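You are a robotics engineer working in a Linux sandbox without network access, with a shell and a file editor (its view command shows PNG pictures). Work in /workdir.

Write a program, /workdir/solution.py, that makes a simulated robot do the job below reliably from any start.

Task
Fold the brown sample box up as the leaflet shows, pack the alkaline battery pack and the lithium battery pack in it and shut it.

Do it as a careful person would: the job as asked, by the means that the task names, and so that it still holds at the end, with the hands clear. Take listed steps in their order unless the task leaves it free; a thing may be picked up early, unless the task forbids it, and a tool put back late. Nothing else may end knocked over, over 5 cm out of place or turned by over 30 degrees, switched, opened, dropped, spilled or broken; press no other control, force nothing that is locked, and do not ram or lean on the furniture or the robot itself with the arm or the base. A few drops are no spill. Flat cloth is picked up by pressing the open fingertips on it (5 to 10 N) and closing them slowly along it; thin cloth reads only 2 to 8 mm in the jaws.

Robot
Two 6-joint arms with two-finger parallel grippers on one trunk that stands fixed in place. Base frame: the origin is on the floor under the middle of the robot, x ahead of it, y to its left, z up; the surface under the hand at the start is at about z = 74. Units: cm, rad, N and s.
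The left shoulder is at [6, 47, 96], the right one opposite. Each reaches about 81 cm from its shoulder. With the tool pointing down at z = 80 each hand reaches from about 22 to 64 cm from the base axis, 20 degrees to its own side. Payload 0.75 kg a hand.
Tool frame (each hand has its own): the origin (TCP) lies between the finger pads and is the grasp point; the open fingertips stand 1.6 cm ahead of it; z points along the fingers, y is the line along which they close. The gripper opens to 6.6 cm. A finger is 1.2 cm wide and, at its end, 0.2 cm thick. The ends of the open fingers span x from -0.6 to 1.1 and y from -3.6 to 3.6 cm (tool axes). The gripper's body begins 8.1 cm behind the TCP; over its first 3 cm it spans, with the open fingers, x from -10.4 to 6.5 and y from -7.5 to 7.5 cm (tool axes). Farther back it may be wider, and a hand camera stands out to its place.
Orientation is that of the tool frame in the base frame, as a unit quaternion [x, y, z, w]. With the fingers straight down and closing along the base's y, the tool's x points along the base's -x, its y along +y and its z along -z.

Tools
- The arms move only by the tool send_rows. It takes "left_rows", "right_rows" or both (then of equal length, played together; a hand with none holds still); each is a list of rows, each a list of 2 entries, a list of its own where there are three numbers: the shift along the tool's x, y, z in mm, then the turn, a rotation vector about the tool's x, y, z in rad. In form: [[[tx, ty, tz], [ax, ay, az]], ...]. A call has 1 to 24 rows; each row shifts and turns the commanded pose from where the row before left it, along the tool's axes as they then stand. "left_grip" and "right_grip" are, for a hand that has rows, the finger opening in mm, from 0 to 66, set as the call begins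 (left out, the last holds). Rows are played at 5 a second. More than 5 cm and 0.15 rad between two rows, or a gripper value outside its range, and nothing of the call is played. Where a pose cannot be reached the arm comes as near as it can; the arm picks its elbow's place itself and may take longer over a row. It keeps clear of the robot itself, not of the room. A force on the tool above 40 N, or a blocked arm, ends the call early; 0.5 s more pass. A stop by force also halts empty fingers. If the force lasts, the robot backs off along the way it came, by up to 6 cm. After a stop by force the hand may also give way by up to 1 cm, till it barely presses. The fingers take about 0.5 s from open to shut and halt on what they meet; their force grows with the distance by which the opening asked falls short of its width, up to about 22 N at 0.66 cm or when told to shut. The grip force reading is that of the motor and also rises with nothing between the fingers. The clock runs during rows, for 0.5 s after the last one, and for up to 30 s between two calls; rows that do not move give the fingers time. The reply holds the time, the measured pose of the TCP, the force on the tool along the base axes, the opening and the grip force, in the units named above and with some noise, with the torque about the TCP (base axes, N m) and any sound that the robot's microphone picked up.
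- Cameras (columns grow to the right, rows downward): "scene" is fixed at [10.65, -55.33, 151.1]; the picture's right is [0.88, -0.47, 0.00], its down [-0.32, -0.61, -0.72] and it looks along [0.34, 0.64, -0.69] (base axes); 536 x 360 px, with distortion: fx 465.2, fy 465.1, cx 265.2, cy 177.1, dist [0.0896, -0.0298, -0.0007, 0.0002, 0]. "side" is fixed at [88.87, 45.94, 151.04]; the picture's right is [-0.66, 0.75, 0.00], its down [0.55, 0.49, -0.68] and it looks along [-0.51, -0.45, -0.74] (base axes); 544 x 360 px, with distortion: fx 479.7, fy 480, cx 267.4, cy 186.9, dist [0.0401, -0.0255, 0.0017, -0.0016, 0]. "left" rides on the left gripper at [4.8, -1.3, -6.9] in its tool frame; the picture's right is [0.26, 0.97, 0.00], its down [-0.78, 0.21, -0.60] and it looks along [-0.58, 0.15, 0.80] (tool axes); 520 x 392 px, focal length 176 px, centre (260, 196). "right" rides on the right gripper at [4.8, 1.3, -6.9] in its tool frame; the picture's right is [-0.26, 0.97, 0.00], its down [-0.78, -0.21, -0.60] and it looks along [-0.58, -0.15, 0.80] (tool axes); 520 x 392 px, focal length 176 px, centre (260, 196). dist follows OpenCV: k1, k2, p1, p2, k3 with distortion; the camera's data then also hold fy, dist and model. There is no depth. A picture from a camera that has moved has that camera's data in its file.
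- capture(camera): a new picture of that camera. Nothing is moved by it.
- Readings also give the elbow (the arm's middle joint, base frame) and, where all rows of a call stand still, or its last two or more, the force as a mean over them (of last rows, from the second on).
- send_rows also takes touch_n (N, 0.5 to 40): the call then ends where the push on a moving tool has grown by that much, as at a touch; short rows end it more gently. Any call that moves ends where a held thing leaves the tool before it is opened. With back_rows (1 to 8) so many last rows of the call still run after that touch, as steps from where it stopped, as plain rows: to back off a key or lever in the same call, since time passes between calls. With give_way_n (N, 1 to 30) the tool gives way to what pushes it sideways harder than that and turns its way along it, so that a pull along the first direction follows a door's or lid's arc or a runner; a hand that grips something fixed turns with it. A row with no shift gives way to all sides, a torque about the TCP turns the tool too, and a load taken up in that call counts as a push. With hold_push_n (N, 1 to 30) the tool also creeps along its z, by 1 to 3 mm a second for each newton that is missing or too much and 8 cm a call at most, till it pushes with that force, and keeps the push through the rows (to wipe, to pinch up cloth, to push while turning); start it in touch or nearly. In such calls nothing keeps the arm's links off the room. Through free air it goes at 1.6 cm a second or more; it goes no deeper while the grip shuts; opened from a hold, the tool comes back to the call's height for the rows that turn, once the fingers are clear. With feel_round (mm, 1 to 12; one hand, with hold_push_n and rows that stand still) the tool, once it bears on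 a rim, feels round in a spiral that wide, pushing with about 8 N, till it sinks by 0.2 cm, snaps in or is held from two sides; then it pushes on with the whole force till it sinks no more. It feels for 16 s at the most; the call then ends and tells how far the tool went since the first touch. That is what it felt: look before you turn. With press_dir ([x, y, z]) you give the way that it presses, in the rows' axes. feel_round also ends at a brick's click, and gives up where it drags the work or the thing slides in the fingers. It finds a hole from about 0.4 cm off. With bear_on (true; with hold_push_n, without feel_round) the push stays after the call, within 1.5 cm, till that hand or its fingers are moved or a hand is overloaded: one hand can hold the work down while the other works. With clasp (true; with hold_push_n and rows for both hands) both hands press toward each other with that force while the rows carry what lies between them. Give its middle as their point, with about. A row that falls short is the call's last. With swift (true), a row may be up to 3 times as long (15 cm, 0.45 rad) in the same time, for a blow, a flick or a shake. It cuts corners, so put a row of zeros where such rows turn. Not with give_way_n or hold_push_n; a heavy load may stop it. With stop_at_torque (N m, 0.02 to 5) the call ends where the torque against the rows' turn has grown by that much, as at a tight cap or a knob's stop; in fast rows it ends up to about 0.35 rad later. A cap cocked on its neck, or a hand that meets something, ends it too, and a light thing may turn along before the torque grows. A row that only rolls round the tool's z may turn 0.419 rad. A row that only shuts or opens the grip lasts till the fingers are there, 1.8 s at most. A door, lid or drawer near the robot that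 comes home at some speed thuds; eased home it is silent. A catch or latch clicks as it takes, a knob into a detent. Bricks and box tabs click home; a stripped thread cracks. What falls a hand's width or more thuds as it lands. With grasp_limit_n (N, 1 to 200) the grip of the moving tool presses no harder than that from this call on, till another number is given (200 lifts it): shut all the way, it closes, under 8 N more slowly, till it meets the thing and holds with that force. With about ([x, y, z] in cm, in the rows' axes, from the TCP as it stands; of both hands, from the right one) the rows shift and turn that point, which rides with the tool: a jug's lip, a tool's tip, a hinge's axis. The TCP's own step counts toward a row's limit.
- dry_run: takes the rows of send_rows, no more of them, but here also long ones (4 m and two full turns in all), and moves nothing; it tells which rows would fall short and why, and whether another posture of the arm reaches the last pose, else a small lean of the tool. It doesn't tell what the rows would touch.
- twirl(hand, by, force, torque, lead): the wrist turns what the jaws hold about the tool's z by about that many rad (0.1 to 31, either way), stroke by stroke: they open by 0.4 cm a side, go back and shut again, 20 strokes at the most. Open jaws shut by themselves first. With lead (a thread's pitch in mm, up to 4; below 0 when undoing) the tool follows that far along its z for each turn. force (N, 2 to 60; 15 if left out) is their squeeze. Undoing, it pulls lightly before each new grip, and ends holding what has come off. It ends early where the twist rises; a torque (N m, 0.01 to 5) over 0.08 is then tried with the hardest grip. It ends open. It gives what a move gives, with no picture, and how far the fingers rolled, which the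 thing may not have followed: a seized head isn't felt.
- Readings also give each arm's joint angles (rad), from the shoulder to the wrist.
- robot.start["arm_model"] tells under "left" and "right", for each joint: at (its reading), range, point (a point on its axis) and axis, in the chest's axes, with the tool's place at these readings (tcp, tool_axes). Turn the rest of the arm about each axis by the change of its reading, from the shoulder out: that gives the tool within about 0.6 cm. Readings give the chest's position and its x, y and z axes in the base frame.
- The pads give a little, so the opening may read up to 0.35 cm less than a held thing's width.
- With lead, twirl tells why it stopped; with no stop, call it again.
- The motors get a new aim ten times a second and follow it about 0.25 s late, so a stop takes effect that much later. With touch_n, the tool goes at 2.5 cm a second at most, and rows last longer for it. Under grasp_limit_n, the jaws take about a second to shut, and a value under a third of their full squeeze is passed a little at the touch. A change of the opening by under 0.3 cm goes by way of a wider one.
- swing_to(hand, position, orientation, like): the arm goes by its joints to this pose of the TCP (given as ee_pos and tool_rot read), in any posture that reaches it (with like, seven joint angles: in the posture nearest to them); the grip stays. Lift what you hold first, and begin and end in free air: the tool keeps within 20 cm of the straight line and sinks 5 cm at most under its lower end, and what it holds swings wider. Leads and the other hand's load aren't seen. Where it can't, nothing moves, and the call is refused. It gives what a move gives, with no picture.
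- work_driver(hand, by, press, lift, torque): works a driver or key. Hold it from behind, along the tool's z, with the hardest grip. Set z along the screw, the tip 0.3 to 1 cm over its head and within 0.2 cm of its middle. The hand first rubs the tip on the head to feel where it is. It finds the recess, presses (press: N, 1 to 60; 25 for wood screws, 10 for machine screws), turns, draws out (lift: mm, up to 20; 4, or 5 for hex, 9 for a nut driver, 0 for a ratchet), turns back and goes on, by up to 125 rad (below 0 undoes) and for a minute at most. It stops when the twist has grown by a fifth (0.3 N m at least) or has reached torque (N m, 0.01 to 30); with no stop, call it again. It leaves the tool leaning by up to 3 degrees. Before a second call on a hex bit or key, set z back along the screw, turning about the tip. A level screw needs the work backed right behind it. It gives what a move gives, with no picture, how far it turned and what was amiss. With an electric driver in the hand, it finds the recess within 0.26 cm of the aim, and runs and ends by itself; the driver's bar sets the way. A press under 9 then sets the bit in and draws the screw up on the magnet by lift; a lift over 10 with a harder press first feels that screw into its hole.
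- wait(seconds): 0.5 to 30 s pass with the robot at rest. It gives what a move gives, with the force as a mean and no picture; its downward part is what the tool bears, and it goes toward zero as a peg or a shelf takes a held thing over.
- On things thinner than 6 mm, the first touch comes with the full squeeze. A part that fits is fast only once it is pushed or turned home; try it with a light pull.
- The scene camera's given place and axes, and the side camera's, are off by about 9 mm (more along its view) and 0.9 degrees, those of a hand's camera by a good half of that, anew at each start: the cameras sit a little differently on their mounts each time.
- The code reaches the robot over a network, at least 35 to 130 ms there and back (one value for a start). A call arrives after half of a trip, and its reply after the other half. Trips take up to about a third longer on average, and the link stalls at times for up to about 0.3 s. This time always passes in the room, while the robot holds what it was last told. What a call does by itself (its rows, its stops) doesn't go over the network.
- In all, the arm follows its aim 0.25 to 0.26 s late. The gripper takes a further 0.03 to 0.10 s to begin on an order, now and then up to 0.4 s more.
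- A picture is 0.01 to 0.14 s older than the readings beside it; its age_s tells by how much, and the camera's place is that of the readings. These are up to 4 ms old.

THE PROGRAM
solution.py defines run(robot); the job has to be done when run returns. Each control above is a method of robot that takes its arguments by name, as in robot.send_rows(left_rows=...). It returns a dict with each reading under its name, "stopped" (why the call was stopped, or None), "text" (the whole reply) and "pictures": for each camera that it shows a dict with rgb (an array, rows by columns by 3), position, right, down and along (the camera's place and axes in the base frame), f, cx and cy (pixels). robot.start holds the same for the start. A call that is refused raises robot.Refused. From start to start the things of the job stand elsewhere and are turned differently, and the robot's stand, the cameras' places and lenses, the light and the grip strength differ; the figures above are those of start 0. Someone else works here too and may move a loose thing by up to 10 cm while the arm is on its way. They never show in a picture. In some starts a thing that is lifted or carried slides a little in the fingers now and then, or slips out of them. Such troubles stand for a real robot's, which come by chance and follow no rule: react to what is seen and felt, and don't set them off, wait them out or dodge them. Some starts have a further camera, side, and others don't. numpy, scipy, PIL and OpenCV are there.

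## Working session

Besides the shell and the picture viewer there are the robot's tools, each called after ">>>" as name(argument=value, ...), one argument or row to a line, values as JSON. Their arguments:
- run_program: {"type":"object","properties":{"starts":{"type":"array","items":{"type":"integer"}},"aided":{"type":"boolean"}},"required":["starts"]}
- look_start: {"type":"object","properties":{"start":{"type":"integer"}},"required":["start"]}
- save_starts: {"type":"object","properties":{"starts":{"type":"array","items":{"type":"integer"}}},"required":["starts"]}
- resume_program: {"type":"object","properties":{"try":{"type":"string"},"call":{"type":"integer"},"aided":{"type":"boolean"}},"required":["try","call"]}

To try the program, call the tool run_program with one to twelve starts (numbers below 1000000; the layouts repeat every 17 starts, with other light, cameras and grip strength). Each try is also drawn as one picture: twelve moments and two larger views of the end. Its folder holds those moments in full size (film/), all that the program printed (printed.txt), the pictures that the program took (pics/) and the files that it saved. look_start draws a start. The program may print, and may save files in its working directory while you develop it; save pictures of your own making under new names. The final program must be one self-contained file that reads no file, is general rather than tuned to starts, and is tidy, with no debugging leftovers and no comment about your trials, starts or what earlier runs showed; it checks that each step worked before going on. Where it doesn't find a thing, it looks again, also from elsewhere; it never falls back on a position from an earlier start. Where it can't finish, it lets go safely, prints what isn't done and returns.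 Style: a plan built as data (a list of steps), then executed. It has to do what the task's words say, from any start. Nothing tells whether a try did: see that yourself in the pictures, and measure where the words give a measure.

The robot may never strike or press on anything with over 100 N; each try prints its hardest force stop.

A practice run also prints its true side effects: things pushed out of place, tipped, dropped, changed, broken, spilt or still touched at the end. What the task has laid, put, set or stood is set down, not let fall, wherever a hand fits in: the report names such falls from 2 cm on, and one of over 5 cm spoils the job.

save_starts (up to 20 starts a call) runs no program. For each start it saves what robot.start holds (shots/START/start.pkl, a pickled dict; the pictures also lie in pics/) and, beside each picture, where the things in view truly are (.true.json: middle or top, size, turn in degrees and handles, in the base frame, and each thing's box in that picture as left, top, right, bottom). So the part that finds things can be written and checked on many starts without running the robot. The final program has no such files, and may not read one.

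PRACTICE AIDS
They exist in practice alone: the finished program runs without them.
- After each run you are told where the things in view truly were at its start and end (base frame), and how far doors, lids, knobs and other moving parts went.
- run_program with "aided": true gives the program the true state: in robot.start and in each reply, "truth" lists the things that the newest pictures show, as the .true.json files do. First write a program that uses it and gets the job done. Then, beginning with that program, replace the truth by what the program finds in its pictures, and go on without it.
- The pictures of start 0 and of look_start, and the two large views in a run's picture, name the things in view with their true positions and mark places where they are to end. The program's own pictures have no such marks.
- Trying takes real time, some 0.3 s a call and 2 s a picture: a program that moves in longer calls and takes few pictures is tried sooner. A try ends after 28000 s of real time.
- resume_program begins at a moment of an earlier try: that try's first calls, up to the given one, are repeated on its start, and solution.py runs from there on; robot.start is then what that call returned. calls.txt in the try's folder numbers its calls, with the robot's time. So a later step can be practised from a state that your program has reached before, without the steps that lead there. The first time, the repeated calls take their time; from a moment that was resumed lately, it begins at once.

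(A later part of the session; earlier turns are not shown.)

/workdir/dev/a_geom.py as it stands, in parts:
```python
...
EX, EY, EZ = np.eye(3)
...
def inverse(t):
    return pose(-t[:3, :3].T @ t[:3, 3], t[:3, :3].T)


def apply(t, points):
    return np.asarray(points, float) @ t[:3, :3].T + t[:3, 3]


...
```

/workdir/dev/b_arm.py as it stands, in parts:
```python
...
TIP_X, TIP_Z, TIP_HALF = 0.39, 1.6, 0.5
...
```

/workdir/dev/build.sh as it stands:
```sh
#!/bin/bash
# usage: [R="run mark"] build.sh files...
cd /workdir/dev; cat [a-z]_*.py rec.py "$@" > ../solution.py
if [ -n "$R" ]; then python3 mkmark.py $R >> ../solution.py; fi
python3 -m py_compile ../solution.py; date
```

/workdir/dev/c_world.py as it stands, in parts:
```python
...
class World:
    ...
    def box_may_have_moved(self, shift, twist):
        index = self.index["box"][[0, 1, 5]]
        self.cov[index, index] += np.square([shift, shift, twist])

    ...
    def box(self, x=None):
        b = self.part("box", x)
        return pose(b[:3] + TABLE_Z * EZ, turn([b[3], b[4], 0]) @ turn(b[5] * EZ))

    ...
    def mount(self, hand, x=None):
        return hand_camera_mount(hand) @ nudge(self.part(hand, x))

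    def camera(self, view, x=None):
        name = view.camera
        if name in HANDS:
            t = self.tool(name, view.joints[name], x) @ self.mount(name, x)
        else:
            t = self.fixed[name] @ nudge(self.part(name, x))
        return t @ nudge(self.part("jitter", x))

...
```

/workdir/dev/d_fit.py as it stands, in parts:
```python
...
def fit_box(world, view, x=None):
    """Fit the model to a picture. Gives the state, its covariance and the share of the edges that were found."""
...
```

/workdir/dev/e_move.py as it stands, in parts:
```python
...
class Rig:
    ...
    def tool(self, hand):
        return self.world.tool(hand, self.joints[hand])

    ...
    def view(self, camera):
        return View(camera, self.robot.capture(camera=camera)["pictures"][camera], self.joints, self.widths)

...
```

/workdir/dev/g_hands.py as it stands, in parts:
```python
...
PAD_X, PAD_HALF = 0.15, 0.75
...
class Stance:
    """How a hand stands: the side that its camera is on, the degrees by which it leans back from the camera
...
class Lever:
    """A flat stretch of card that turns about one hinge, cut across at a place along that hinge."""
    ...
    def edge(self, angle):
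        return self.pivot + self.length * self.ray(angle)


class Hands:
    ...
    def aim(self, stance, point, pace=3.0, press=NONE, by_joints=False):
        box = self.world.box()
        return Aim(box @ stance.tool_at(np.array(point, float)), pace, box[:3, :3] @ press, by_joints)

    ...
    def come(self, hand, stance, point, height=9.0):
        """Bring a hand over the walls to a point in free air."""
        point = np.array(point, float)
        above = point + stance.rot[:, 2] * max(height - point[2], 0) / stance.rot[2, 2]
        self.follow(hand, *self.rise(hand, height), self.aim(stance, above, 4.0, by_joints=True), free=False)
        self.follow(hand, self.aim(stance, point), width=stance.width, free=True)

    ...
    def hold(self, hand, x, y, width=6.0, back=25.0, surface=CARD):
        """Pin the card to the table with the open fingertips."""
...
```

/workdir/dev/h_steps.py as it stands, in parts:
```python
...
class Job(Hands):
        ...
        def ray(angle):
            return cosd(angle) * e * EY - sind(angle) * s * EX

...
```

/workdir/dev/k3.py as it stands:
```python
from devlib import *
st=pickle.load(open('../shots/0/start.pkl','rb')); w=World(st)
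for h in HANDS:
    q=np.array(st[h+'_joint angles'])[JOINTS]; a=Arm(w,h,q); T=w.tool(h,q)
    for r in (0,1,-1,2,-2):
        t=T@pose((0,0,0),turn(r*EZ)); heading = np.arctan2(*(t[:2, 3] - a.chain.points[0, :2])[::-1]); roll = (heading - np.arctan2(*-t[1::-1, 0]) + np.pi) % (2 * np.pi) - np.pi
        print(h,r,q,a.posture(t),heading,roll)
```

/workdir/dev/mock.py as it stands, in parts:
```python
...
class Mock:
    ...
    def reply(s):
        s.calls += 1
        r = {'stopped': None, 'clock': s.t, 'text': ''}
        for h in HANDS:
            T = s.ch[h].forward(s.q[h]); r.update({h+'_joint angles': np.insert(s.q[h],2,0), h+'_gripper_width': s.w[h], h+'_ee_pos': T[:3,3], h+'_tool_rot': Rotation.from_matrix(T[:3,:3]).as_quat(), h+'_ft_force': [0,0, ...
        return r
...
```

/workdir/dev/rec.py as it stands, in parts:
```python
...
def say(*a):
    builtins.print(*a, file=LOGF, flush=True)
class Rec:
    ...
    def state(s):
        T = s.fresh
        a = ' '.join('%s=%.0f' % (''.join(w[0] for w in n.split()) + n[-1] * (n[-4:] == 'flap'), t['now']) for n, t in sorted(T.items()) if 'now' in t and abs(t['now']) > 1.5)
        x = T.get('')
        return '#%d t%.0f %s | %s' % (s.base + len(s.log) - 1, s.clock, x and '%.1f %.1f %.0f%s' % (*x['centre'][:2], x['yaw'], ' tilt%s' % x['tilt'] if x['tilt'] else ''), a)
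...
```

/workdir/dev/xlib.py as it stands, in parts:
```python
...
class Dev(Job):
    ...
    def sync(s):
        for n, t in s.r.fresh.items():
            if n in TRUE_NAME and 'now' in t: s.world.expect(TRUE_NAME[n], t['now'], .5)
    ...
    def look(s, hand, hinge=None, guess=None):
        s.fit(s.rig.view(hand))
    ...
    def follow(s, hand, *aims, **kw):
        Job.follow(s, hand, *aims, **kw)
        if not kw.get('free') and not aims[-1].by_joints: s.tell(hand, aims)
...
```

```bash
cd /workdir/dev; cat x9.py; cat mkmark.py mock.py m1.py an8.py devlib.py mont.py; cat ../runs/017_start6/log.txt | head -70; ls ../runs; ls ../start0 ../start0/pics
```

```text
def run(robot):
    rig = Rig(robot); h = 'left'
    rig.swing('right', pose((30, -40, 100), Stance(-EX).rot))
    rig.swing(h, pose((36, 25, 95), Stance(-EX).rot)); here = rig.arms[h].command
    for name, st in (('rail', Stance(EY)), ('cam', Stance(-EX)), ('near', Stance(EY, -25, -8 * EX)), ('near2', Stance(-EY, 20, -8 * EX)), ('tip', Stance(EY, 0, 35 * EX))):
        for y in (-4, 2.5, 10, 20, 30):
            out = []
            for z in (0, 3, 8):
                P = [here, st.tool_at(np.array([33, y, 90.])), st.tool_at(np.array([33, y, 74. + z]))] + [st.tool_at(np.array([x, y, 74. + z])) for x in np.arange(29, 8, -1.)]
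                t = robot.dry_run(left_rows=[row_between(a, b) for a, b in zip(P, P[1:])])['text']
                import re
                m = re.search(r'row (\d+)', t)
                out.append((z, m and 32 - int(m.group(1)), 'body' in t))
                if y == 2.5 and z == 0: say(t[:400])
            say(name, y, out)
from devlib import *
import base64
d=pickle.load(open(glob.glob(f'/workdir/runs/{sys.argv[1]}*/log.pkl')[0],'rb')); N=d['notes']; key=sys.argv[2]
if ('mark',key) in N: m=N['mark',key]
else:
    L,N=load(sys.argv[1]); k=int(key); st=dict(L[0][2]); w=World(st)
    st['pictures']={c:{a:v for a,v in p.items() if a!='rgb'} for c,p in st['pictures'].items()}
    cmd={h:w.chains[h].forward(np.array(st[h+'_joint angles'])[JOINTS]) for h in HANDS}; T={}
    for n,kw,r in L[:k+1]:
        T.update({t['name'].replace('brown sample box', '').strip(): t for t in r.get('truth', [])})
        if n=='swing_to': cmd[kw['hand']]=pose(kw['position'],Rotation.from_quat(kw['orientation']).as_matrix())
        if n=='send_rows':
            for h in HANDS:
                for a,b in kw.get(h+'_rows',[]): cmd[h]=cmd[h]@pose(np.array(a)/10,turn(np.array(b)))
    x,cov=N[max(i for i in N if isinstance(i,int) and i<=k)]
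    m={'start':st,'x':x,'cov':cov,'call':k,'truth':T}
    for h in HANDS: m[h]={'command':cmd[h]}
print('RESUME = %r'%base64.b64encode(pickle.dumps(m))); print('resume at call',m['call'],file=sys.stderr)
from clear import *
import json
def truth(s):
    T={}
    for f in glob.glob(f'/workdir/shots/{s}/pics/*.true.json'):
        T.update({t['name']:t for t in json.load(open(f))['things']})
    return T
class Mock:
    class Refused(Exception): pass
    def __init__(s, n):
        s.start = pickle.load(open(f'/workdir/shots/{n}/start.pkl','rb')); s.ch = {h: Chain(s.start,h) for h in HANDS}
        s.q = {h: np.array(s.start[h+'_joint angles'])[JOINTS] for h in HANDS}; s.cmd = {h: s.ch[h].forward(s.q[h]) for h in HANDS}
        s.w = {h: 6.6 for h in HANDS}; s.t = 0; s.job = None; s.worst = {}; s.calls = 0; s.frames=[]
    def reply(s):
        s.calls += 1
        r = {'stopped': None, 'clock': s.t, 'text': ''}
        for h in HANDS:
            T = s.ch[h].forward(s.q[h]); r.update({h+'_joint angles': np.insert(s.q[h],2,0), h+'_gripper_width': s.w[h], h+'_ee_pos': T[:3,3], h+'_tool_rot': Rotation.from_matrix(T[:3,:3]).as_quat(), h+'_ft_force': [0,0,0], h+'_grasp_force': 0})
        return r
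    def note(s, k, v, info):
        if k not in s.worst or v < s.worst[k][0]: s.worst[k] = (round(float(v),1), str(info), s.calls)
    def check(s):
        if s.job is None: return
        w = s.job.world; B = inverse(w.box()); S = {}
        for h in HANDS:
            T, P, _ = s.ch[h].links(s.q[h]); S[h] = spheres(h, B@T, s.w[h], apply(B,P))
            s.note(h[0]+'reach', 60.6-np.linalg.norm(P[4]-P[1]), ''); s.note(h[0]+'lim', np.degrees(np.minimum(s.q[h]-s.ch[h].low, s.ch[h].high-s.q[h]).min()), np.degrees(s.q[h]).round())
            s.note(h[0]+'wrist', np.degrees(abs(s.q[h][4])), '')
        for h in HANDS:
            P = apply(w.box(), S[h][0]); s.note(h[0]+'plate', (np.hypot(np.maximum(P[:,0]-17.6,0), np.maximum(P[:,2]-83.5,0))-S[h][1]).min(), '')
        s.note('hands', *between(S['left'], S['right'])); C = cloud(w.angles())
        for h in HANDS: s.note(h[0]+'box', *to_box(S[h], C, ('tip','f1','f2')))
    def send_rows(s, left_rows=None, right_rows=None, left_grip=None, right_grip=None, **o):
        for h, g in (('left', left_grip), ('right', right_grip)):
            if g is not None: assert 0 <= g <= 66, g; s.w[h] = g/10
        n = len(left_rows or right_rows); assert n <= 24
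        for i in range(n):
            for h, rows in (('left', left_rows), ('right', right_rows)):
                if rows:
                    a, b = map(np.array, rows[i]); assert np.linalg.norm(a) <= 50 and np.linalg.norm(b) <= .15
                    s.cmd[h] = s.cmd[h]@pose(a/10, turn(b)); s.q[h], m = s.ch[h].solve(s.cmd[h], s.q[h])
            s.t += .2
            if i % 2 or i == n-1: s.check()
        s.t += .6; return s.reply()
    def swing_to(s, hand, position, orientation, like):
        s.cmd[hand] = pose(position, Rotation.from_quat(orientation).as_matrix()); s.q[hand] = s.ch[hand].solve(s.cmd[hand], np.array(like)[JOINTS])[0]; s.t += 2; return s.reply()
    def wait(s, seconds): s.t += seconds; return s.reply()
Arm.lead = lambda self, q, way, press: 0*q
class MJob(Job):
    def look(self, hand, hinge=None, guess=None):
        self.rig.robot.t += .3
        if hinge: self.world.expect(hinge, guess, 1)
def report(m, name):
    print(name, 't=%.0f'%m.t, ' '.join('%s:%s%s'%(k,v[0],'('+v[1]+'#%d)'%v[2] if v[1] and v[0]<lim else '') for k,v in m.worst.items() for lim in [{'reach':3,'lim':12,'wrist':15,'box':1.5,'ands':2.5,'plate':2}[k[1:]]] if v[0]<lim or k=='hands')); m.worst = {}
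from mock import *
exec(open('x8.py').read())
for n in map(int,sys.argv[1].split(',')):
    m=Mock(n); rig=Rig(m); t=truth(n)['brown sample box']; rig.world.place_box(*t['centre'][:2],np.radians(t['yaw'])); j=MJob(rig)
    m.job=j; j.measure_room(); print(j.room)
    for f,a in PLAN[:int(sys.argv[2]) if len(sys.argv)>2 else 99]:
        try: f(j,*a)
        except Failed as e: print(e)
        report(m,f'{n} '+f.__name__+str(a))
from clear import *
L,N=load(sys.argv[1]); w=World(L[0][2])
for k in range(int(sys.argv[2]),int(sys.argv[3])):
    n,kw,r=L[k]
    S={}
    for h in HANDS:
        T,P,_=w.chains[h].links(np.array(r[h+'_joint angles'])[JOINTS]); S[h]=spheres(h,T,r[h+'_gripper_width'],P)
    t=[l for l in r['text'].split('\n') if not l.startswith(('left_','right_','clock','chest','truth'))]
    d=between(S['left'],S['right'])
    print(k,n,round(d[0],1),d[1],np.degrees(np.array(r['left_joint angles'])[JOINTS]).round(),' '.join(t)[:330])
import pickle, sys, glob, os, numpy as np, cv2
np.set_printoptions(precision=2,suppress=True,linewidth=200)
D='/workdir/dev/'
def source(files): return ''.join(open(D+f).read() for f in files)
def parts(): return sorted(os.path.basename(f) for f in glob.glob(D+'[a-z]_*.py'))
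exec(compile(source(parts()),'sol','exec'))
def load(run):
    f=glob.glob(f'/workdir/runs/{run}*/log.pkl')[0]; d=pickle.load(open(f,'rb')); L=d['log']; last={}
    for n,kw,r in L:
        for k,v in last.items():
            if k not in('pictures','stopped','text'): r.setdefault(k,v)
        last=r
        for p in r['pictures'].values(): p['rgb']=cv2.imdecode(p['rgb'],1)
    return L,d['notes']
def view_of(r,cam):
    return View(cam,r['pictures'][cam],{h:np.array(r[h+'_joint angles'])[JOINTS] for h in HANDS},{h:r[h+'_gripper_width'] for h in HANDS})
def overlay(w,v,x=None,S=2,mask=True):
    x=w.x if x is None else x
    im=cv2.resize(v.lens['rgb'][...,::-1],None,fx=S,fy=S,interpolation=cv2.INTER_CUBIC); im=(255*(im/255.)**.8).astype(np.uint8)
    m=robot_mask(w,v); e=Edges(w,v,x,m)
    for p,k in zip(e.pixels,e.kind): cv2.circle(im,tuple((((p+.5)*S-.5)*4).round().astype(int)),5,[(255,0,0),(0,160,0),(0,0,255)][k],-1,shift=2)
    if mask: cv2.drawContours(im,cv2.findContours(cv2.resize(m,None,fx=S,fy=S),cv2.RETR_LIST,cv2.CHAIN_APPROX_SIMPLE)[0],-1,(0,255,255),1)
    return im
def sheet(ims,cols,name='a'):
    H=max(i.shape[0] for i in ims);W=max(i.shape[1] for i in ims); out=np.zeros((H*-(-len(ims)//cols),W*cols,3),np.uint8)
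    for k,i in enumerate(ims): out[k//cols*H:k//cols*H+i.shape[0],k%cols*W:k%cols*W+i.shape[1]]=i
    cv2.imwrite(f'/workdir/v/{name}.png',out)
import sys,cv2,numpy as np,glob,os
# usage: mont.py run scale cols names...
run=glob.glob(f'/workdir/runs/{sys.argv[1]}*')[0]; sc=float(sys.argv[2]); cols=int(sys.argv[3])
names=sys.argv[4:] or sorted(os.path.basename(f)[:-4] for f in glob.glob(run+'/pics/*.png') if not os.path.basename(f).startswith('000'))
ims=[]
for n in names:
    for f in sorted(glob.glob(f'{run}/pics/{n}*.png') or glob.glob(f'{run}/{n}*.png')):
        im=cv2.imread(f); c=np.zeros((392,560,3),np.uint8); h,w=min(392,im.shape[0]),min(560,im.shape[1]); c[:h,:w]=im[:h,:w]
        c=cv2.resize(c,None,fx=sc,fy=sc,interpolation=cv2.INTER_CUBIC if sc>1 else cv2.INTER_AREA)
        c=(255*(c/255.)**0.8).astype(np.uint8)
        cv2.putText(c,os.path.basename(f)[:-4],(4,14),0,.5,(0,255,255),1); ims.append(c)
while len(ims)%cols: ims.append(np.zeros_like(ims[0]))
cv2.imwrite('/workdir/v/a.png',np.vstack([np.hstack(ims[i:i+cols]) for i in range(0,len(ims),cols)]))
mount True
mount True
   look scene 0.96 43.5 -2.4 -0.02 -175.7 #0 t0 43.4 -2.2 -176 | 
   look right 0.98 44.0 -2.4 0.00 -175.5 #0 t0 43.4 -2.2 -176 | 
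   look left 1.00 44.0 -2.3 0.00 -175.5 #0 t0 43.4 -2.2 -176 | 
   look side 0.89 44.0 -2.3 -0.00 -175.4 #0 t0 43.4 -2.2 -176 | 
{1: np.float64(41.5), -1: 38}
STEP 0 centre_blank ()
   look left 0.98 43.8 -2.3 -0.00 -175.3 #4 t6 43.4 -2.2 -176 | 
   look right 0.95 43.8 -2.3 -0.01 -175.2 #6 t9 43.4 -2.2 -176 | 
   look left 0.98 38.0 2.0 -0.02 181.8 #10 t16 37.7 2.1 -178 | 
   look right 0.99 38.1 1.9 -0.03 182.0 #11 t16 37.7 2.1 -178 | 
MARK 1 11
STEP 1 raise_side (-1,)
   look right 0.94 38.0 2.1 0.00 182.1 #14 t22 37.7 2.1 -178 | 
  r 0.0 2.5 0.6 e -0.1 -0.1 -0.1 F 3 1 18 #15 t25 37.8 2.2 -178 | 
   look left 0.95 38.1 2.0 -0.01 181.1 #18 t28 37.8 2.2 -178 | 
  l -9.5 -3.2 0.6 e 0.2 -0.1 0.1 F 10 -10 14 #19 t30 37.8 2.2 -178 | 
  l -8.7 -3.2 0.6 e 0.5 -0.3 0.1 F -24 8 0 #20 t31 37.5 1.9 -178 | 
  l -7.3 -3.2 3.1 e 2.8 0.5 -1.0 F -12 10 -5 #21 t34 37.3 2.0 -176 | 
  l -8.0 -3.2 1.7 e -0.1 0.0 -0.2 F 10 -8 4 #22 t35 37.3 1.9 -176 | 
  l -9.5 -3.2 0.7 e -0.1 0.0 -0.0 F 13 -9 7 #23 t37 37.2 1.9 -176 | 
  l -8.6 -3.2 0.7 e 0.5 0.0 0.0 F -17 8 -2 #24 t38 37.3 2.0 -176 | 
  l -2.5 -3.2 2.7 e 1.1 -0.2 -1.1 F -12 10 -6 #25 t42 36.9 1.8 -175 | 
  l -8.2 -3.2 8.8 e -0.2 -0.2 -0.5 F 1 -0 -6 #27 t49 36.9 1.8 -175 | 
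   look left 0.95 37.2 1.6 -0.01 184.7 #28 t49 36.9 1.8 -175 | 
   look left 0.95 37.2 1.6 -0.01 184.8 #31 t52 37.0 1.8 -175 | 
  l -9.5 -3.2 0.6 e 0.0 0.1 0.1 F 13 -14 13 #32 t54 37.0 1.8 -175 | 
  l -8.7 -3.2 0.6 e 0.4 -0.1 0.1 F -19 7 2 #33 t55 36.8 1.4 -173 | 
  l -7.4 -3.2 3.2 e 2.8 0.4 -1.0 F -10 11 -7 #34 t58 36.4 1.6 -171 | 
  l -8.1 -3.2 1.8 e -0.2 0.0 -0.1 F 9 -8 5 #35 t60 36.4 1.6 -171 | 
  l -9.5 -3.2 0.7 e -0.3 0.2 0.1 F 3 -2 3 #36 t61 36.4 1.6 -171 | 
  l -8.6 -3.2 0.7 e 0.6 0.2 0.1 F -14 7 -2 #37 t62 36.4 1.6 -171 | 
  l -2.4 -3.2 2.7 e 1.0 -0.2 -1.0 F -10 9 -6 #38 t66 36.1 1.6 -170 | 
  l -8.2 -3.2 8.8 e -0.1 -0.1 -0.6 F 0 0 -7 #40 t74 36.2 1.6 -170 | 
  REPLACED [37.25  1.65 -0.01  0.    0.    3.22]
   look left 0.96 36.4 1.4 -0.00 -170.2 #41 t74 36.2 1.6 -170 | 
   look left 0.93 36.4 1.4 -0.01 -170.3 #44 t76 36.2 1.6 -170 | 
  l -9.5 -3.2 0.6 e 0.1 -0.1 0.0 F 6 -9 14 #45 t78 36.1 1.6 -170 | 
  l -8.7 -3.2 0.6 e 0.3 -0.2 0.2 F -19 10 -0 #46 t80 36.1 1.5 -169 | 
  l -7.5 -3.2 3.2 e 2.7 0.1 -1.1 F -7 8 -7 #47 t82 35.6 1.3 -167 | 
  l -8.3 -3.2 1.9 e 0.0 -0.1 -0.1 F 8 -9 4 #48 t84 35.6 1.3 -167 | 
  l -9.5 -3.2 0.7 e -0.1 -0.0 0.1 F 8 -8 6 #49 t86 35.6 1.3 -167 | 
  l -8.6 -3.2 0.7 e 0.3 0.0 0.2 F -12 6 -3 #50 t87 35.6 1.3 -167 | 
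  l -2.7 -3.2 2.7 e 1.0 -0.2 -0.9 F -4 6 0 #51 t91 35.4 1.3 -166 | 
  l -8.2 -3.2 8.8 e 0.1 -0.1 -0.4 F 0 1 -6 #53 t98 35.4 1.3 -166 | 
   look left 0.96 35.6 1.1 -0.01 -166.5 #54 t98 35.4 1.3 -166 | 
   look left 0.96 35.7 1.1 -0.02 -166.4 #57 t101 35.4 1.3 -166 | 
  l -9.5 -3.2 0.6 e 0.0 -0.1 0.1 F 12 -21 16 #58 t103 35.4 1.3 -166 | 
  l -8.7 -3.2 0.6 e 0.4 -0.3 0.1 F -18 9 1 #59 t104 35.3 1.2 -165 | 
  l -7.4 -3.2 3.2 e 2.8 -0.1 -0.9 F -8 10 -7 #60 t106 34.5 0.7 -162 | 
  l -8.2 -3.2 1.8 e 0.1 -0.0 -0.0 F 7 -8 5 #61 t108 34.5 0.7 -162 | 
  l -9.5 -3.2 0.7 e -0.1 0.1 0.0 F 8 -10 6 #62 t110 34.5 0.7 -162 | 
  l -8.6 -3.2 0.7 e 0.7 -0.0 0.1 F -11 8 -3 #63 t111 34.5 0.8 -162 | 
  l -2.4 -3.2 2.7 e 1.1 -0.4 -0.8 F -1 2 4 #64 t115 34.6 0.9 -162 | 
  l -8.2 -3.2 8.8 e -0.1 -0.2 -0.4 F 0 -0 -7 #66 t123 34.6 0.9 -162 | 
   look left 0.93 34.9 0.8 -0.02 -162.4 #67 t123 34.6 0.9 -162 | 
   look left 0.95 34.9 0.7 -0.02 -162.2 #70 t125 34.6 0.9 -162 | 
  l -9.5 -3.2 0.6 e 0.1 -0.1 0.0 F 1 -8 16 #71 t127 34.6 1.0 -162 | 
  l -8.7 -3.2 0.6 e 0.4 -0.3 0.2 F -17 9 2 #72 t128 34.5 0.8 -161 | 
  l -7.4 -3.2 3.2 e 2.7 -0.3 -0.9 F -6 10 -6 #73 t131 33.8 0.3 -158 | 
  l -8.2 -3.2 1.8 e 0.1 -0.1 -0.1 F 6 -9 4 #74 t133 33.8 0.3 -158 | 
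  l -9.5 -3.2 0.7 e -0.2 0.1 0.1 F 5 -10 7 #75 t134 33.8 0.3 -158 | 
  l -8.6 -3.2 0.7 e 0.6 -0.0 -0.0 F -10 8 -3 #76 t135 33.9 0.5 -158 | 
  l -2.5 -3.2 2.7 e 1.0 -0.5 -0.9 F -2 3 4 #77 t140 33.9 0.5 -158 | 
  l -8.2 -3.2 8.8 e 0.1 -0.1 -0.4 F -0 -0 -7 #79 t147 33.9 0.5 -158 | 
   look left 0.97 34.2 0.4 -0.02 -158.8 #80 t147 33.9 0.5 -158 | 
Traceback (most recent call last):
  File "solution.py", line 1056, in run
    try: run2(Dev(robot))
002_start1
003_start6
004_start14
004_start2
004_start6
005_start6
006_start13
006_start2
006_start6
007_start6
008_start6
009_start6
010_start6
011_start6
012_start6
013_start6
014_start6
015_start0
015_start6
016_start16
017_start6
../start0:
pics

../start0/pics:
000_left.json
000_left.png
000_right.json
000_right.png
000_scene.json
000_scene.png
000_side.json
000_side.png
```

View /workdir/start0/pics/000_scene.png

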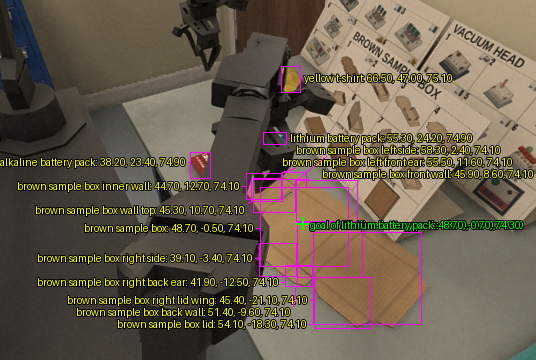

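```bash
cd /workdir; ls -la v dev/old; cat dev/x6.py; cat dev/x7.py; cat dev/clear.py; cat runs/015_start0/log.txt | head -80
```

```text
dev/old:
total 43428
drwxr-xr-x 2 agent agent     4096 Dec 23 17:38 .
drwxr-xr-x 3 agent agent     4096 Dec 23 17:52 ..
-rw-r--r-- 1 agent agent      684 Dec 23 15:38 an1.py
-rw-r--r-- 1 agent agent     1093 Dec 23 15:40 an2.py
-rw-r--r-- 1 agent agent     1049 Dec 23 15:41 an3.py
-rw-r--r-- 1 agent agent     2765 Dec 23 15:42 an4.py
-rw-r--r-- 1 agent agent     2134 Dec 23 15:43 an5.py
-rw-r--r-- 1 agent agent     1116 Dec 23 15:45 an6.py
-rw-r--r-- 1 agent agent      967 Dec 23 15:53 an7.py
-rw-r--r-- 1 agent agent     1034 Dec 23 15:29 e1.py
-rw-r--r-- 1 agent agent     1128 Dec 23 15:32 e2.py
-rw-r--r-- 1 agent agent     1579 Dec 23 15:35 e3.py
-rw-r--r-- 1 agent agent 44384420 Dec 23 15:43 ff.pkl
-rw-r--r-- 1 agent agent     3987 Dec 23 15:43 flatfit.py
-rw-r--r-- 1 agent agent      676 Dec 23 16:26 k1.py
-rw-r--r-- 1 agent agent     1421 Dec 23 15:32 kin.py
-rw-r--r-- 1 agent agent     2009 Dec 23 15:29 lib0.py
-rw-r--r-- 1 agent agent      804 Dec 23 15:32 lib1.py
-rw-r--r-- 1 agent agent     1077 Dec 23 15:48 t1.py
-rw-r--r-- 1 agent agent     1041 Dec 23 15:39 vis0.py
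-rw-r--r-- 1 agent agent     1078 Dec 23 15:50 x4.py

v:
total 25232
drwxr-xr-x 2 agent agent    4096 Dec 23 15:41 .
drwxr-xr-x 9 agent agent    4096 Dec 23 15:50 ..
-rw-r--r-- 1 agent agent  909673 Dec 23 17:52 a.png
-rw-r--r-- 1 agent agent 2282563 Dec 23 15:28 all_left_0.png
-rw-r--r-- 1 agent agent 2080565 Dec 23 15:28 all_left_1.png
-rw-r--r-- 1 agent agent 2205341 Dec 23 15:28 all_right_0.png
-rw-r--r-- 1 agent agent 2041410 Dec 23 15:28 all_right_1.png
-rw-r--r-- 1 agent agent 2586998 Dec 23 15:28 all_scene_0.png
-rw-r--r-- 1 agent agent 2225191 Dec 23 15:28 all_scene_1.png
-rw-r--r-- 1 agent agent 2459843 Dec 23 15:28 all_side_0.png
-rw-r--r-- 1 agent agent 2277692 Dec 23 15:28 all_side_1.png
-rw-r--r-- 1 agent agent 1526869 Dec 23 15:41 ortho.png
-rw-r--r-- 1 agent agent 1263818 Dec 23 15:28 s0_left.png
-rw-r--r-- 1 agent agent 1250795 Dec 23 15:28 s0_right.png
-rw-r--r-- 1 agent agent 1310378 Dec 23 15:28 s0_scene.png
-rw-r--r-- 1 agent agent 1377454 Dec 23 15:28 s0_side.png
def run2(s):
    B = s.w.box()[:3, :3]
    def R(t): return hand_rot((t, 5), EY)
    sg = np.sign(R(0)[0, 1])
    W = 6.5
    XI = 5.9
    s.rig.swing('right', s.T((XI, 10, 16), R(2), -sg * W / 2))
    s.go('right', (XI, 6, 14), R(2), fy=-sg * W / 2, grip=W); s.look('right')
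    s.go('right', (XI, 2, 4.6), R(2), fy=-sg * W / 2); s.look('right')
    def ang():
        return s.r.fresh.get('right side', {'now': 0})['now']
    def mv(pts, pace=.4, grip=None, **o):
        s.rig.move({'right': [Aim(s.T(p, R(t), fy), pace, B @ f) for p, t, fy, f in pts]}, None if grip is None else {'right': grip}, **o)
        w = s.rig.widths['right']
        say('  to', np.array(pts[-1][0]), round(pts[-1][1]), 'in', s.tip('right', -sg * w / 2), 'out', s.tip('right', sg * w / 2), 'F', B.T @ s.rig.reply['right_ft_force'], s.rig.reply['right_grasp_force'], ang(), s.r.state()[:34])
    s.go('right', (XI, 2, 1.5), R(2), 1, fy=-sg * W / 2, free=True)
    N = 18
    mv([((XI, 2, .35), 3, -sg * W / 2, (0, 0, 0))])
    mv([((XI, 2, .35), 3, -sg * W / 2, (0, 0, -N))])
    mv([((XI, 2, .35), 3, -sg * 2.9, (0, 0, -N))] * 6, grip=0, grasp_limit_n=15)
    def pinch(a):
        d = np.array([8.15 - XI + 3.75 * cosd(a), 3.75 * sind(a)])
        return ((XI, 2, .35), 2 - np.degrees(np.arctan2(d[1], d[0])), -sg * (np.linalg.norm(d) - .2) / 2, (0, 0, -N))
    for a in (13, 27):
        mv([pinch(a)])
        if s.rig.widths['right'] < 4: break
    p, t, fy, f = pinch(a)
    here = s.rig.tool('right')
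    s.rig.move({'right': [Aim(here, 1), Aim(pose(EZ * 3) @ here, 1)]}, {'right': 6.6}); say(s.r.state())
    W = 6.0; fy = sg * W / 2
    s.go('right', (14, 2, 6), R(10), fy=fy, grip=W)
    s.w.box_may_have_moved(1, .05); s.look('right'); B = s.w.box()[:3, :3]
    RL = hand_rot((0, -32), EY)
    s.rig.swing('left', s.T((0, -14, 18), RL)); s.go('left', (0, -12, 16), RL); s.look('left')
    s.go('left', (-1, -5, 5), RL, grip=0); s.look('left')
    s.go('left', (-1, -5, 1.5), RL, 1, free=True); s.go('left', (-1, -5, .5), RL, .4)
    s.go('left', (-1, -5, .5), RL, .4, press=15)
    t = 25
    s.go('right', (13, 2, 4), R(t), 2, fy=fy); s.look('right')
    s.go('right', (13, 2, 1), R(t), 2, fy=fy)
    mv([((12.7, 2, .2), t, fy, (0, 0, -1))])
    z0 = s.tip('right', fy)[2]
    mv([((11.7, 2, z0), t, fy, (-3, 0, 0))])
    def arc(a, r, f): return ((8.15 + r * cosd(a) + .15 * sind(a), 2, .125 + r * sind(a) - .15 * cosd(a)), t, fy, (-f * sind(a + 20), 0, f * cosd(a + 20)))
    s.mark('under')
    for a, r in ((15, 3.3), (25, 3.1), (35, 3), (50, 2.8)): mv([arc(a, r, 6)])
    s.w.box_may_have_moved(.5, .03); s.look('right')
    for top, hold, t2 in ((60, 0, 25), (90, 0, 25), (90, 10, 25), (120, 0, 10), (150, 0, -5), (170, 0, -15)):
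        a0 = max(ang(), 5)
        path = []
        for a in np.linspace(a0, top, 6):
            t = np.interp(a, [70, 170], [25, -15]); path.append(arc(a, 2.8, 6))
        mv(path, .6)
        if hold: s.r.wait(seconds=hold); say(s.r.state())
        path = []
        for a in np.linspace(top - 10, max(top * .2, 10), 6):
            t = np.interp(a, [70, 170], [25, -15]); path.append(arc(a, 3, 0))
        mv(path, .6)
        s.r.wait(seconds=3); say(s.r.state())
    s.snap('right', 'left')
    s.r.wait(seconds=20); say(s.r.state())
def run2(s):
    def R(t): return hand_rot((t, np.interp(t, [-25, 25], [30, 5])), EY)
    sg = np.sign(R(0)[0, 1]); fy = sg * 3
    s.w.box_may_have_moved(.5, .03); s.look('right')
    B = s.w.box()[:3, :3]
    def ang():
        return s.r.fresh.get('right side', {'now': 0})['now']
    def mv(pts, pace=.4, grip=None, **o):
        s.rig.move({'right': [Aim(s.T(p, R(t), fy), pace, B @ f) for p, t, fy, f in pts]}, None if grip is None else {'right': grip}, **o)
        say('  to', np.array(pts[-1][0]), round(pts[-1][1]), 'out', s.tip('right', fy), 'F', B.T @ s.rig.reply['right_ft_force'], ang(), s.r.state()[:34])
    def arc(a, r, f): return ((8.15 + r * cosd(a) + .15 * sind(a), 2, .125 + r * sind(a) - .15 * cosd(a)), np.interp(a, [70, 170], [25, -20]), fy, (-f * sind(a + 20), 0, f * cosd(a + 20)))
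    for top, hold in ((135, 0), (135, 5), (135, 15), (135, 30)):
        a0 = max(ang(), 5)
        mv([arc(a, 2.9, 5) for a in np.linspace(a0, top, 5)], 1)
        if hold: s.r.wait(seconds=hold); say(s.r.state())
        mv([arc(a, 3, 0) for a in np.linspace(top - 10, 50, 4)], 1)
    s.snap('right', 'left')
    s.r.wait(seconds=20); say(s.r.state())
from devlib import *
def spheres(hand, T, w, joints=None):
    s = 1 if hand == 'right' else -1
    S = []
    for k in (1, -1):
        S += [(0.25, k*(w/2+.1), 1.2, .5), (0.2, k*(w/2+.55), -.3, 1.0), (0, k*(w/2+1), -2.5, 1.6), (0, k*(w/2+1.4), -5, 2.2)]
    S += [(0, y, -10, 2.6) for y in (-5.2, -2.6, 0, 2.6, 5.2)] + [(-5, 0, -11, 2.6), (-8.1, 0, -10, 2.6), (4.6, 1.3*s, -8.7, 2.5), (0, 0, -13.5, 3.5), (0, 0, -17, 3.3), (0,0,-20.5,3.2)]
    S = np.array(S); P = apply(T, S[:, :3]); r = S[:, 3]
    if joints is not None:
        f = np.linspace(joints[4], joints[2], 7)[1:]; P = np.vstack([P, f]); r = np.r_[r, [3.2]*6]
    return P, r
LAB = ['tip','f1','f2','f3']*2 + ['rail']*5 + ['br1','br2','cam','body','body','wrist'] + ['arm']*6
def between(a, b):
    d = np.linalg.norm(a[0][:, None] - b[0], axis=2) - a[1][:, None] - b[1]
    i, j = np.unravel_index(d.argmin(), d.shape); return d.min(), LAB[i] + '-' + LAB[j]
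gy, gx = np.nonzero(LABELS[::10, ::10] >= 0); FLAT = np.c_[gx/2-14, gy/2-18, gx*0+.125]; FLATL = LABELS[::10, ::10][gy, gx]
def cloud(angles, root='floor'):
    P = panel_poses(angles); back = inverse(P[root]); out = FLAT.copy()
    for i, n in enumerate(NAMES): out[FLATL == i] = apply(back @ P[n], FLAT[FLATL == i])
    return out
def to_box(a, C, skip=('tip', 'f1')):
    keep = np.array([l not in skip for l in LAB[:len(a[1])]]); P, r = a[0][keep], a[1][keep]
    d = np.linalg.norm(P[:, None] - C, axis=2) - r[:, None] - .125; i, j = np.unravel_index(d.argmin(), d.shape)
    t = P[:, 2] - r; L = np.array(LAB[:len(a[1])])[keep]
    return (d.min(), L[i] + '-' + str(NAMES[FLATL[j]])) if d.min() < t.min() else (t.min(), L[t.argmin()] + '-table')
mount True
mount True
   look scene 0.94 [48.75 -0.43 -0.  ] -162.6 #0 t=0 box [48.7, -0.5, 74.1] -163.0/0 | 
   look right 0.97 [48.97  0.1   0.02] -162.9 #0 t=0 box [48.7, -0.5, 74.1] -163.0/0 | 
   look left 0.98 [49.07  0.14  0.03] -162.8 #0 t=0 box [48.7, -0.5, 74.1] -163.0/0 | 
   look side 0.93 [48.77  0.09  0.04] -162.7 #0 t=0 box [48.7, -0.5, 74.1] -163.0/0 | 
STEP 0 centre_blank ()
  l [  0.  -10.    7.3] err [ 0.   0.  -0.2] F [  8. -13.   1.] #3 t=7 box [48.7, -0.5, 74.1] -163.0/0 | 
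   look left 0.99 [49.09  0.02  0.05] -162.5 #4 t=7 box [48.7, -0.5, 74.1] -163.0/0 | 
  r [ 0.  19.   7.4] err [ 0.1  0.2 -0.4] F [-4. -1.  3.] #5 t=10 box [48.7, -0.5, 74.1] -163.0/0 | 
   look right 0.98 [48.8   0.15  0.05] -162.8 #6 t=10 box [48.7, -0.5, 74.1] -163.0/0 | 
  REPLACED [36.    0.    0.05 -0.    0.    3.14]
   look left 0.95 [37.23 -0.45  0.06] -172.6 #10 t=18 box [37.0, -1.0, 74.2] -173.0/0 | wt=1
   look right 0.98 [37.06 -0.49  0.01] -172.6 #11 t=18 box [37.0, -1.0, 74.2] -173.0/0 | wt=1
  l [ -0.  -10.    7.2] err [-0.2  0.   0.1] F [  7. -11.   2.] #12 t=20 box [37.0, -1.0, 74.2] -173.0/0 | wt=1
   look left 0.95 [37.21 -0.44  0.02] -172.6 #13 t=20 box [37.0, -1.0, 74.2] -173.0/0 | wt=1
  r [-0.  19.   7.2] err [-0.1  0.  -0.2] F [10.  5.  2.] #14 t=21 box [37.0, -1.0, 74.2] -173.0/0 | wt=1
   look right 0.92 [37.04 -0.49  0.02] -172.6 #15 t=21 box [37.0, -1.0, 74.2] -173.0/0 | wt=1
   look left 0.98 [36.42  0.4   0.02] 181.9 #19 t=28 box [36.3, -0.1, 74.2] -178.0/0 | wt=1
   look right 0.95 [36.42  0.35  0.  ] 181.9 #20 t=28 box [36.3, -0.1, 74.2] -178.0/0 | wt=1
MARK 1 20
STEP 1 raise_side (1,)
  r [-0.   4.4  9.3] err [ 0.  -0.  -0.2] F [8. 9. 2.] #21 t=33 box [36.3, -0.1, 74.2] -178.0/0 | wt=1
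  r [-0.   2.5  5.3] err [-0.1  0.  -0.2] F [7. 9. 3.] #22 t=34 box [36.3, -0.1, 74.2] -178.0/0 | wt=1
   look right 0.95 [36.3  0.6  0. ] 181.9 #23 t=34 box [36.3, -0.1, 74.2] -178.0/0 | wt=1
  r [-0.   2.5  0.6] err [-0.  -0.1 -0.1] F [-7. -8. 20.] #24 t=37 box [36.3, -0.1, 74.1] -178.0/0 | wt=1
  l [11.3 -4.6  9.6] err [-0.  -0.2 -0.3] F [-5. 10. -3.] #25 t=39 box [36.3, -0.1, 74.1] -178.0/0 | wt=1
  l [10.7 -2.5  5.3] err [ 0.  -0.1 -0. ] F [ 4. -8.  3.] #26 t=40 box [36.3, -0.1, 74.1] -178.0/0 | wt=1
   look left 0.96 [36.73  0.52 -0.03] 181.5 #27 t=40 box [36.3, -0.1, 74.1] -178.0/0 | wt=1
  l [ 9.7 -2.5  0.6] err [-0.2 -0.  -0.3] F [ 15. -10.   7.] #28 t=42 box [36.4, -0.1, 74.2] -179.0/0 | rbe=1 rs=-2 wt=1
  l [ 8.6 -2.5  3. ] err [-0.5  0.2 -0.2] F [10. -3. -8.] #29 t=45 box [37.1, -0.5, 74.1] -180.0/0 | rbe=1 rfe=1 rs=40 wt=1
  l [ 9.3 -2.5  1.7] err [ 0.1 -0.3 -0.2] F [-2.  3.  3.] #30 t=47 box [37.0, -0.5, 74.1] -180.0/0 | rbe=1 rfe=1 rs=16 wt=1
  l [ 9.6 -2.5  0.7] err [-0.9 -0.1 -0. ] F [ 5. -6.  5.] #31 t=49 box [37.0, -0.5, 74.1] -180.0/0 | rbe=1 rfe=1 rs=16 wt=1
  l [ 3.3 -2.5  2.7] err [0.2 0.2 0. ] F [11. -7.  9.] #32 t=53 box [37.1, -0.5, 74.1] -180.0/0 | rs=135 wt=1
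  l [ 9.1 -2.5  8.8] err [ 0.1 -0.4 -0.5] F [-5.  9. -6.] #34 t=60 box [37.0, -0.5, 74.1] -180.0/0 | rbe=-1 rfe=-1 rs=79 wt=1
   look left 0.96 [37.36 -0.01 -0.03] 180.3 #35 t=60 box [37.0, -0.5, 74.1] -180.0/0 | rbe=-1 rfe=-1 rs=79 wt=1
MARK 2 35
STEP 2 raise_side (-1,)
  l [-11.3  -4.6   9.6] err [ 0.  -0.1 -0.2] F [ 17. -11.   0.] #36 t=64 box [37.0, -0.5, 74.1] -180.0/0 | rbe=-1 rfe=-1 rs=79 wt=1
  l [-10.7  -2.5   5.2] err [ 0.  -0.1 -0.2] F [ 16. -12.   2.] #37 t=65 box [37.0, -0.5, 74.1] -180.0/0 | rbe=-1 rfe=-1 rs=79 wt=1
   look left 0.95 [37.24 -0.43 -0.03] 179.6 #38 t=65 box [37.0, -0.5, 74.1] -180.0/0 | rbe=-1 rfe=-1 rs=79 wt=1
  l [-9.7 -2.5  0.6] err [ 0.5 -0.2  0.1] F [-25.  11.  -3.] #39 t=67 box [36.8, -0.5, 74.1] -179.0/0 | rbe=-1 rfe=-1 rs=78 wt=1
  l [-8.3 -2.5  3. ] err [ 2.5  0.7 -0.8] F [-15.  12.  -6.] #40 t=70 box [36.0, -0.3, 74.1] -177.0/0 | rbe=-1 rfe=-1 rs=78 wt=1
  l [-9.  -2.5  1.7] err [-0.1 -0.1 -0.1] F [ 14. -11.   4.] #41 t=72 box [36.0, -0.3, 74.1] -177.0/0 | rbe=-1 rfe=-1 rs=78 wt=1
  l [-9.6 -2.5  0.7] err [ 0.6 -0.1  0.1] F [-19.   9.  -1.] #42 t=73 box [36.0, -0.3, 74.1] -177.0/0 | rbe=-1 rfe=-1 rs=78 wt=1
  l [-3.3 -2.5  2.7] err [ 1.  -0.2 -1. ] F [-13.  11.  -6.] #43 t=78 box [35.7, -0.1, 74.1] -176.0/0 | rbe=-1 rfe=-1 rs=78 wt=1
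  l [-9.1 -2.5  8.8] err [-0.2 -0.3 -0.5] F [ 1. -1. -6.] #45 t=85 box [35.7, -0.1, 74.1] -176.0/0 | rbe=-1 rfe=-1 rs=78 wt=1
  REPLACED [37.24 -0.43 -0.03  0.   -0.    3.13]
   look left 0.95 [35.86  0.08 -0.03] -176.3 #46 t=85 box [35.7, -0.1, 74.1] -176.0/0 | rbe=-1 rfe=-1 rs=78 wt=1
  l [-11.3  -4.6   9.6] err [-0.  -0.1 -0.5] F [-14.  12.  -3.] #47 t=87 box [35.7, -0.1, 74.1] -176.0/0 | rbe=-1 rfe=-1 rs=78 wt=1
  l [-10.7  -2.5   5.3] err [ 0.   0.  -0.1] F [ 12. -11.   3.] #48 t=88 box [35.7, -0.1, 74.1] -176.0/0 | rbe=-1 rfe=-1 rs=78 wt=1
   look left 0.95 [35.93 -0.09 -0.03] -176.4 #49 t=88 box [35.7, -0.1, 74.1] -176.0/0 | rbe=-1 rfe=-1 rs=78 wt=1
  l [-9.7 -2.5  0.6] err [ 0.5 -0.2  0.1] F [-26.  14.  -3.] #50 t=91 box [35.4, 0.0, 74.1] -175.0/0 | rbe=-1 rfe=-1 rs=78 wt=1
  l [-8.3 -2.5  3. ] err [ 2.7  0.5 -0.9] F [-12.  12.  -6.] #51 t=93 box [35.2, 0.0, 74.1] -174.0/0 | ls=1 rbe=-1 rfe=-1 rs=78 wt=1
  l [-9.  -2.5  1.7] err [-0.1 -0.1 -0.2] F [ 11. -10.   5.] #52 t=95 box [35.2, 0.0, 74.1] -174.0/0 | ls=1 rbe=-1 rfe=-1 rs=78 wt=1
  l [-9.6 -2.5  0.7] err [ 0.6 -0.2  0.1] F [-20.  12.  -2.] #53 t=97 box [35.2, 0.0, 74.1] -174.0/0 | ls=1 rbe=-1 rfe=-1 rs=78 wt=1
  l [-3.4 -2.5  2.7] err [ 0.9 -0.3 -0.8] F [-11.   9.  -6.] #54 t=101 box [34.9, 0.1, 74.1] -172.0/0 | rbe=-1 rfe=-1 rs=78 wt=1
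  l [-9.1 -2.5  8.8] err [ 0.  -0.1 -0.3] F [ 2. -0. -5.] #56 t=109 box [34.9, 0.1, 74.1] -172.0/0 | rbe=-1 rfe=-1 rs=78 wt=1
   look left 0.98 [35.17  0.18 -0.03] -173.1 #57 t=109 box [34.9, 0.1, 74.1] -172.0/0 | rbe=-1 rfe=-1 rs=78 wt=1
  l [-11.3  -4.6   9.6] err [-0.1 -0.1 -0.6] F [-13.  12.  -3.] #58 t=110 box [34.9, 0.1, 74.1] -172.0/0 | rbe=-1 rfe=-1 rs=78 wt=1
  l [-10.7  -2.5   5.3] err [-0.3  0.3 -0. ] F [ 6. -5.  3.] #59 t=112 box [34.9, 0.1, 74.1] -172.0/0 | rbe=-1 rfe=-1 rs=78 wt=1
   look left 0.96 [35.27  0.05 -0.03] -173.1 #60 t=112 box [34.9, 0.1, 74.1] -172.0/0 | rbe=-1 rfe=-1 rs=78 wt=1
  l [-9.7 -2.5  0.6] err [ 0.4 -0.1  0.2] F [-24.  14.  -5.] #61 t=114 box [34.8, 0.1, 74.1] -172.0/0 | rbe=-1 rfe=-1 rs=78 wt=1
  l [-8.4 -2.5  3. ] err [ 2.9  0.2 -0.9] F [-11.  12.  -5.] #62 t=117 box [34.5, 0.1, 74.1] -170.0/0 | fw=1 rbe=-1 rfe=-1 rs=78 wt=1
  l [-9.1 -2.5  1.7] err [-0.1 -0.1  0. ] F [ 10. -10.   5.] #63 t=119 box [34.5, 0.1, 74.1] -170.0/0 | fw=1 rbe=-1 rfe=-1 rs=78 wt=1
  l [-9.6 -2.5  0.7] err [ 0.5 -0.   0. ] F [-16.  10.  -1.] #64 t=121 box [34.5, 0.1, 74.1] -170.0/0 | fw=1 rbe=-1 rfe=-1 rs=78 wt=1
  l [-3.4 -2.5  2.7] err [ 0.9 -0.4 -1. ] F [-8. 11. -5.] #65 t=125 box [34.4, 0.1, 74.1] -170.0/0 | fw=1 rbe=-1 rfe=-1 rs=78 wt=1
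  l [-9.1 -2.5  8.8] err [ 0.2 -0.3 -0.5] F [ 1. -0. -5.] #67 t=132 box [34.5, 0.1, 74.1] -170.0/0 | fw=1 rbe=-1 rfe=-1 rs=78 wt=1
   look left 0.95 [34.71  0.19 -0.03] -170.5 #68 t=132 box [34.5, 0.1, 74.1] -170.0/0 | fw=1 rbe=-1 rfe=-1 rs=78 wt=1
  l [-11.3  -4.6   9.6] err [-0.1 -0.1 -0.5] F [-12.  11.  -3.] #69 t=134 box [34.5, 0.1, 74.1] -170.0/0 | fw=1 rbe=-1 rfe=-1 rs=78 wt=1
  l [-10.7  -2.5   5.3] err [-0.1  0.  -0. ] F [  9. -10.   2.] #70 t=135 box [34.5, 0.1, 74.1] -170.0/0 | fw=1 rbe=-1 rfe=-1 rs=78 wt=1
   look left 0.94 [34.8   0.2  -0.03] -170.2 #71 t=135 box [34.5, 0.1, 74.1] -170.0/0 | fw=1 rbe=-1 rfe=-1 rs=78 wt=1
  l [-9.7 -2.5  0.6] err [ 0.3 -0.1  0.2] F [-20.  11.  -4.] #72 t=138 box [34.4, 0.1, 74.1] -169.0/0 | fw=1 rbe=-1 rfe=-1 rs=78 wt=1
  l [-8.5 -2.5  3. ] err [ 3.   0.1 -0.8] F [-10.  12.  -6.] #73 t=140 box [34.2, 0.0, 74.1] -168.0/0 | fw=1 rbe=-1 rfe=-1 rs=78 wt=1
  l [-9.2 -2.5  1.7] err [-0.  -0.1  0.1] F [ 10. -10.   4.] #74 t=142 box [34.2, 0.0, 74.1] -168.0/0 | fw=1 rbe=-1 rfe=-1 rs=78 wt=1
  l [-9.6 -2.5  0.7] err [ 0.4 -0.1  0.1] F [-18.  11.  -3.] #75 t=144 box [34.2, 0.0, 74.1] -168.0/0 | fw=1 rbe=-1 rfe=-1 rs=78 wt=1
  l [-3.6 -2.5  2.7] err [ 1.  -0.2 -0.8] F [-5.  7. -2.] #76 t=148 box [34.2, 0.0, 74.1] -167.0/0 | fw=1 rbe=-1 rfe=-1 rs=78 wt=1
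  l [-9.1 -2.5  8.8] err [ 0.  -0.3 -0.6] F [ 2. -2. -6.] #78 t=156 box [34.2, 0.0, 74.1] -167.0/0 | fw=1 rbe=-1 rfe=-1 rs=78 wt=1
   look left 0.99 [34.6   0.11 -0.03] -168.1 #79 t=156 box [34.2, 0.0, 74.1] -167.0/0 | fw=1 rbe=-1 rfe=-1 rs=78 wt=1
  l [-11.3  -4.6   9.6] err [ 0.  -0.1 -0.5] F [-11.  12.  -4.] #80 t=158 box [34.2, 0.0, 74.1] -167.0/0 | fw=1 rbe=-1 rfe=-1 rs=78 wt=1
```

```bash
cd /workdir/dev; mv x5.py x6.py x7.py x9.py k2.py k3.py old/; cat >> xlib.py <<'EOF'
def seen_tool(s, hand):
    """tool pose in the box frame from the hand camera alone"""
    w = s.world; v = s.rig.view(hand); keep = w.x.copy(), w.cov.copy(), w.spreads['jitter']
    s.sync(); w.spreads['jitter'] = [.4] * 3 + [.03] * 3; w.box_may_have_moved(.3, .02)
    x, cov, sh = fit_box(w, v); T = inverse(w.box(x)) @ w.camera(v, x) @ inverse(w.mount(hand, x))
    s.r.notes[len(s.r.log) - 1] = (x, cov)
    w.x, w.cov, w.spreads['jitter'] = keep
    return T, sh
def tips(T, w):
    """lowest inner corner of both fingers, sorted by x"""
    P = [min((apply(T, [PAD_X + k * PAD_HALF, s * w / 2, TIP_Z]) for k in (1, -1)), key=lambda p: p[2]) for s in (1, -1)]
    return np.array(sorted(P, key=lambda p: p[0]))
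EOF
cat > x10.py <<'EOF'
def run2(s):
    h = s.bow
    s.hold(s.stern, 0, 2.5)
    lever = Lever(("side", -1), 3.75, -3.2); o = lever.out
    def rep(name):
        T, sh = seen_tool(s, h); R = inverse(s.world.box()) @ s.rig.tool(h); w = s.rig.widths[h]
        a, b = tips(T, w), tips(R, w)
        say('%s seen %.2f %.2f | in %.2f  read %.2f %.2f | in %.2f sh %.2f ang %s F %s' % (name, a[0, 0], a[0, 2], a[1, 2], b[0, 0], b[0, 2], b[1, 2], sh, s.r.fresh['left side']['now'], (s.world.box()[:3, :3].T @ s.rig.reply[h + '_ft_force']).round()), s.r.state()[:26])
    s.tell = lambda *a: None
    st = Stance(-EY, -25, 8 * o, 5.0, o)
    s.come(h, st, lever.edge(0) + o + 4.5 * EZ); s.look(h)
    t = lever.edge(0) * [1, 1, 0]
    s.follow(h, s.aim(st, t + .8 * o + EZ, 2.0)); rep('air')
    for f in (0, 5, 14): s.follow(h, s.aim(st, t + .8 * o, .5, -f * EZ)); rep('down%d' % f)
    for f in (3, 7): s.follow(h, s.aim(st, t, .4, -14 * EZ - f * o)); rep('push%d' % f)
    for f in (8, 3, 0): s.follow(h, s.aim(st, t, .4, -f * EZ - 7 * o)); rep('ease%d' % f)
    for a in (3, 6, 10, 15, 20, 30):
        s.follow(h, s.aim(st, lever.edge(a) - .125 * EZ, .4, -7 * lever.ray(a) + min(a / 2.5, 7) * lever.ray(a + 90))); rep('lift%d' % a)
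EOF
R="017 1" ./build.sh xlib.py x10.py
```

```text
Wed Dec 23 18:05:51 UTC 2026resume at call 11
```

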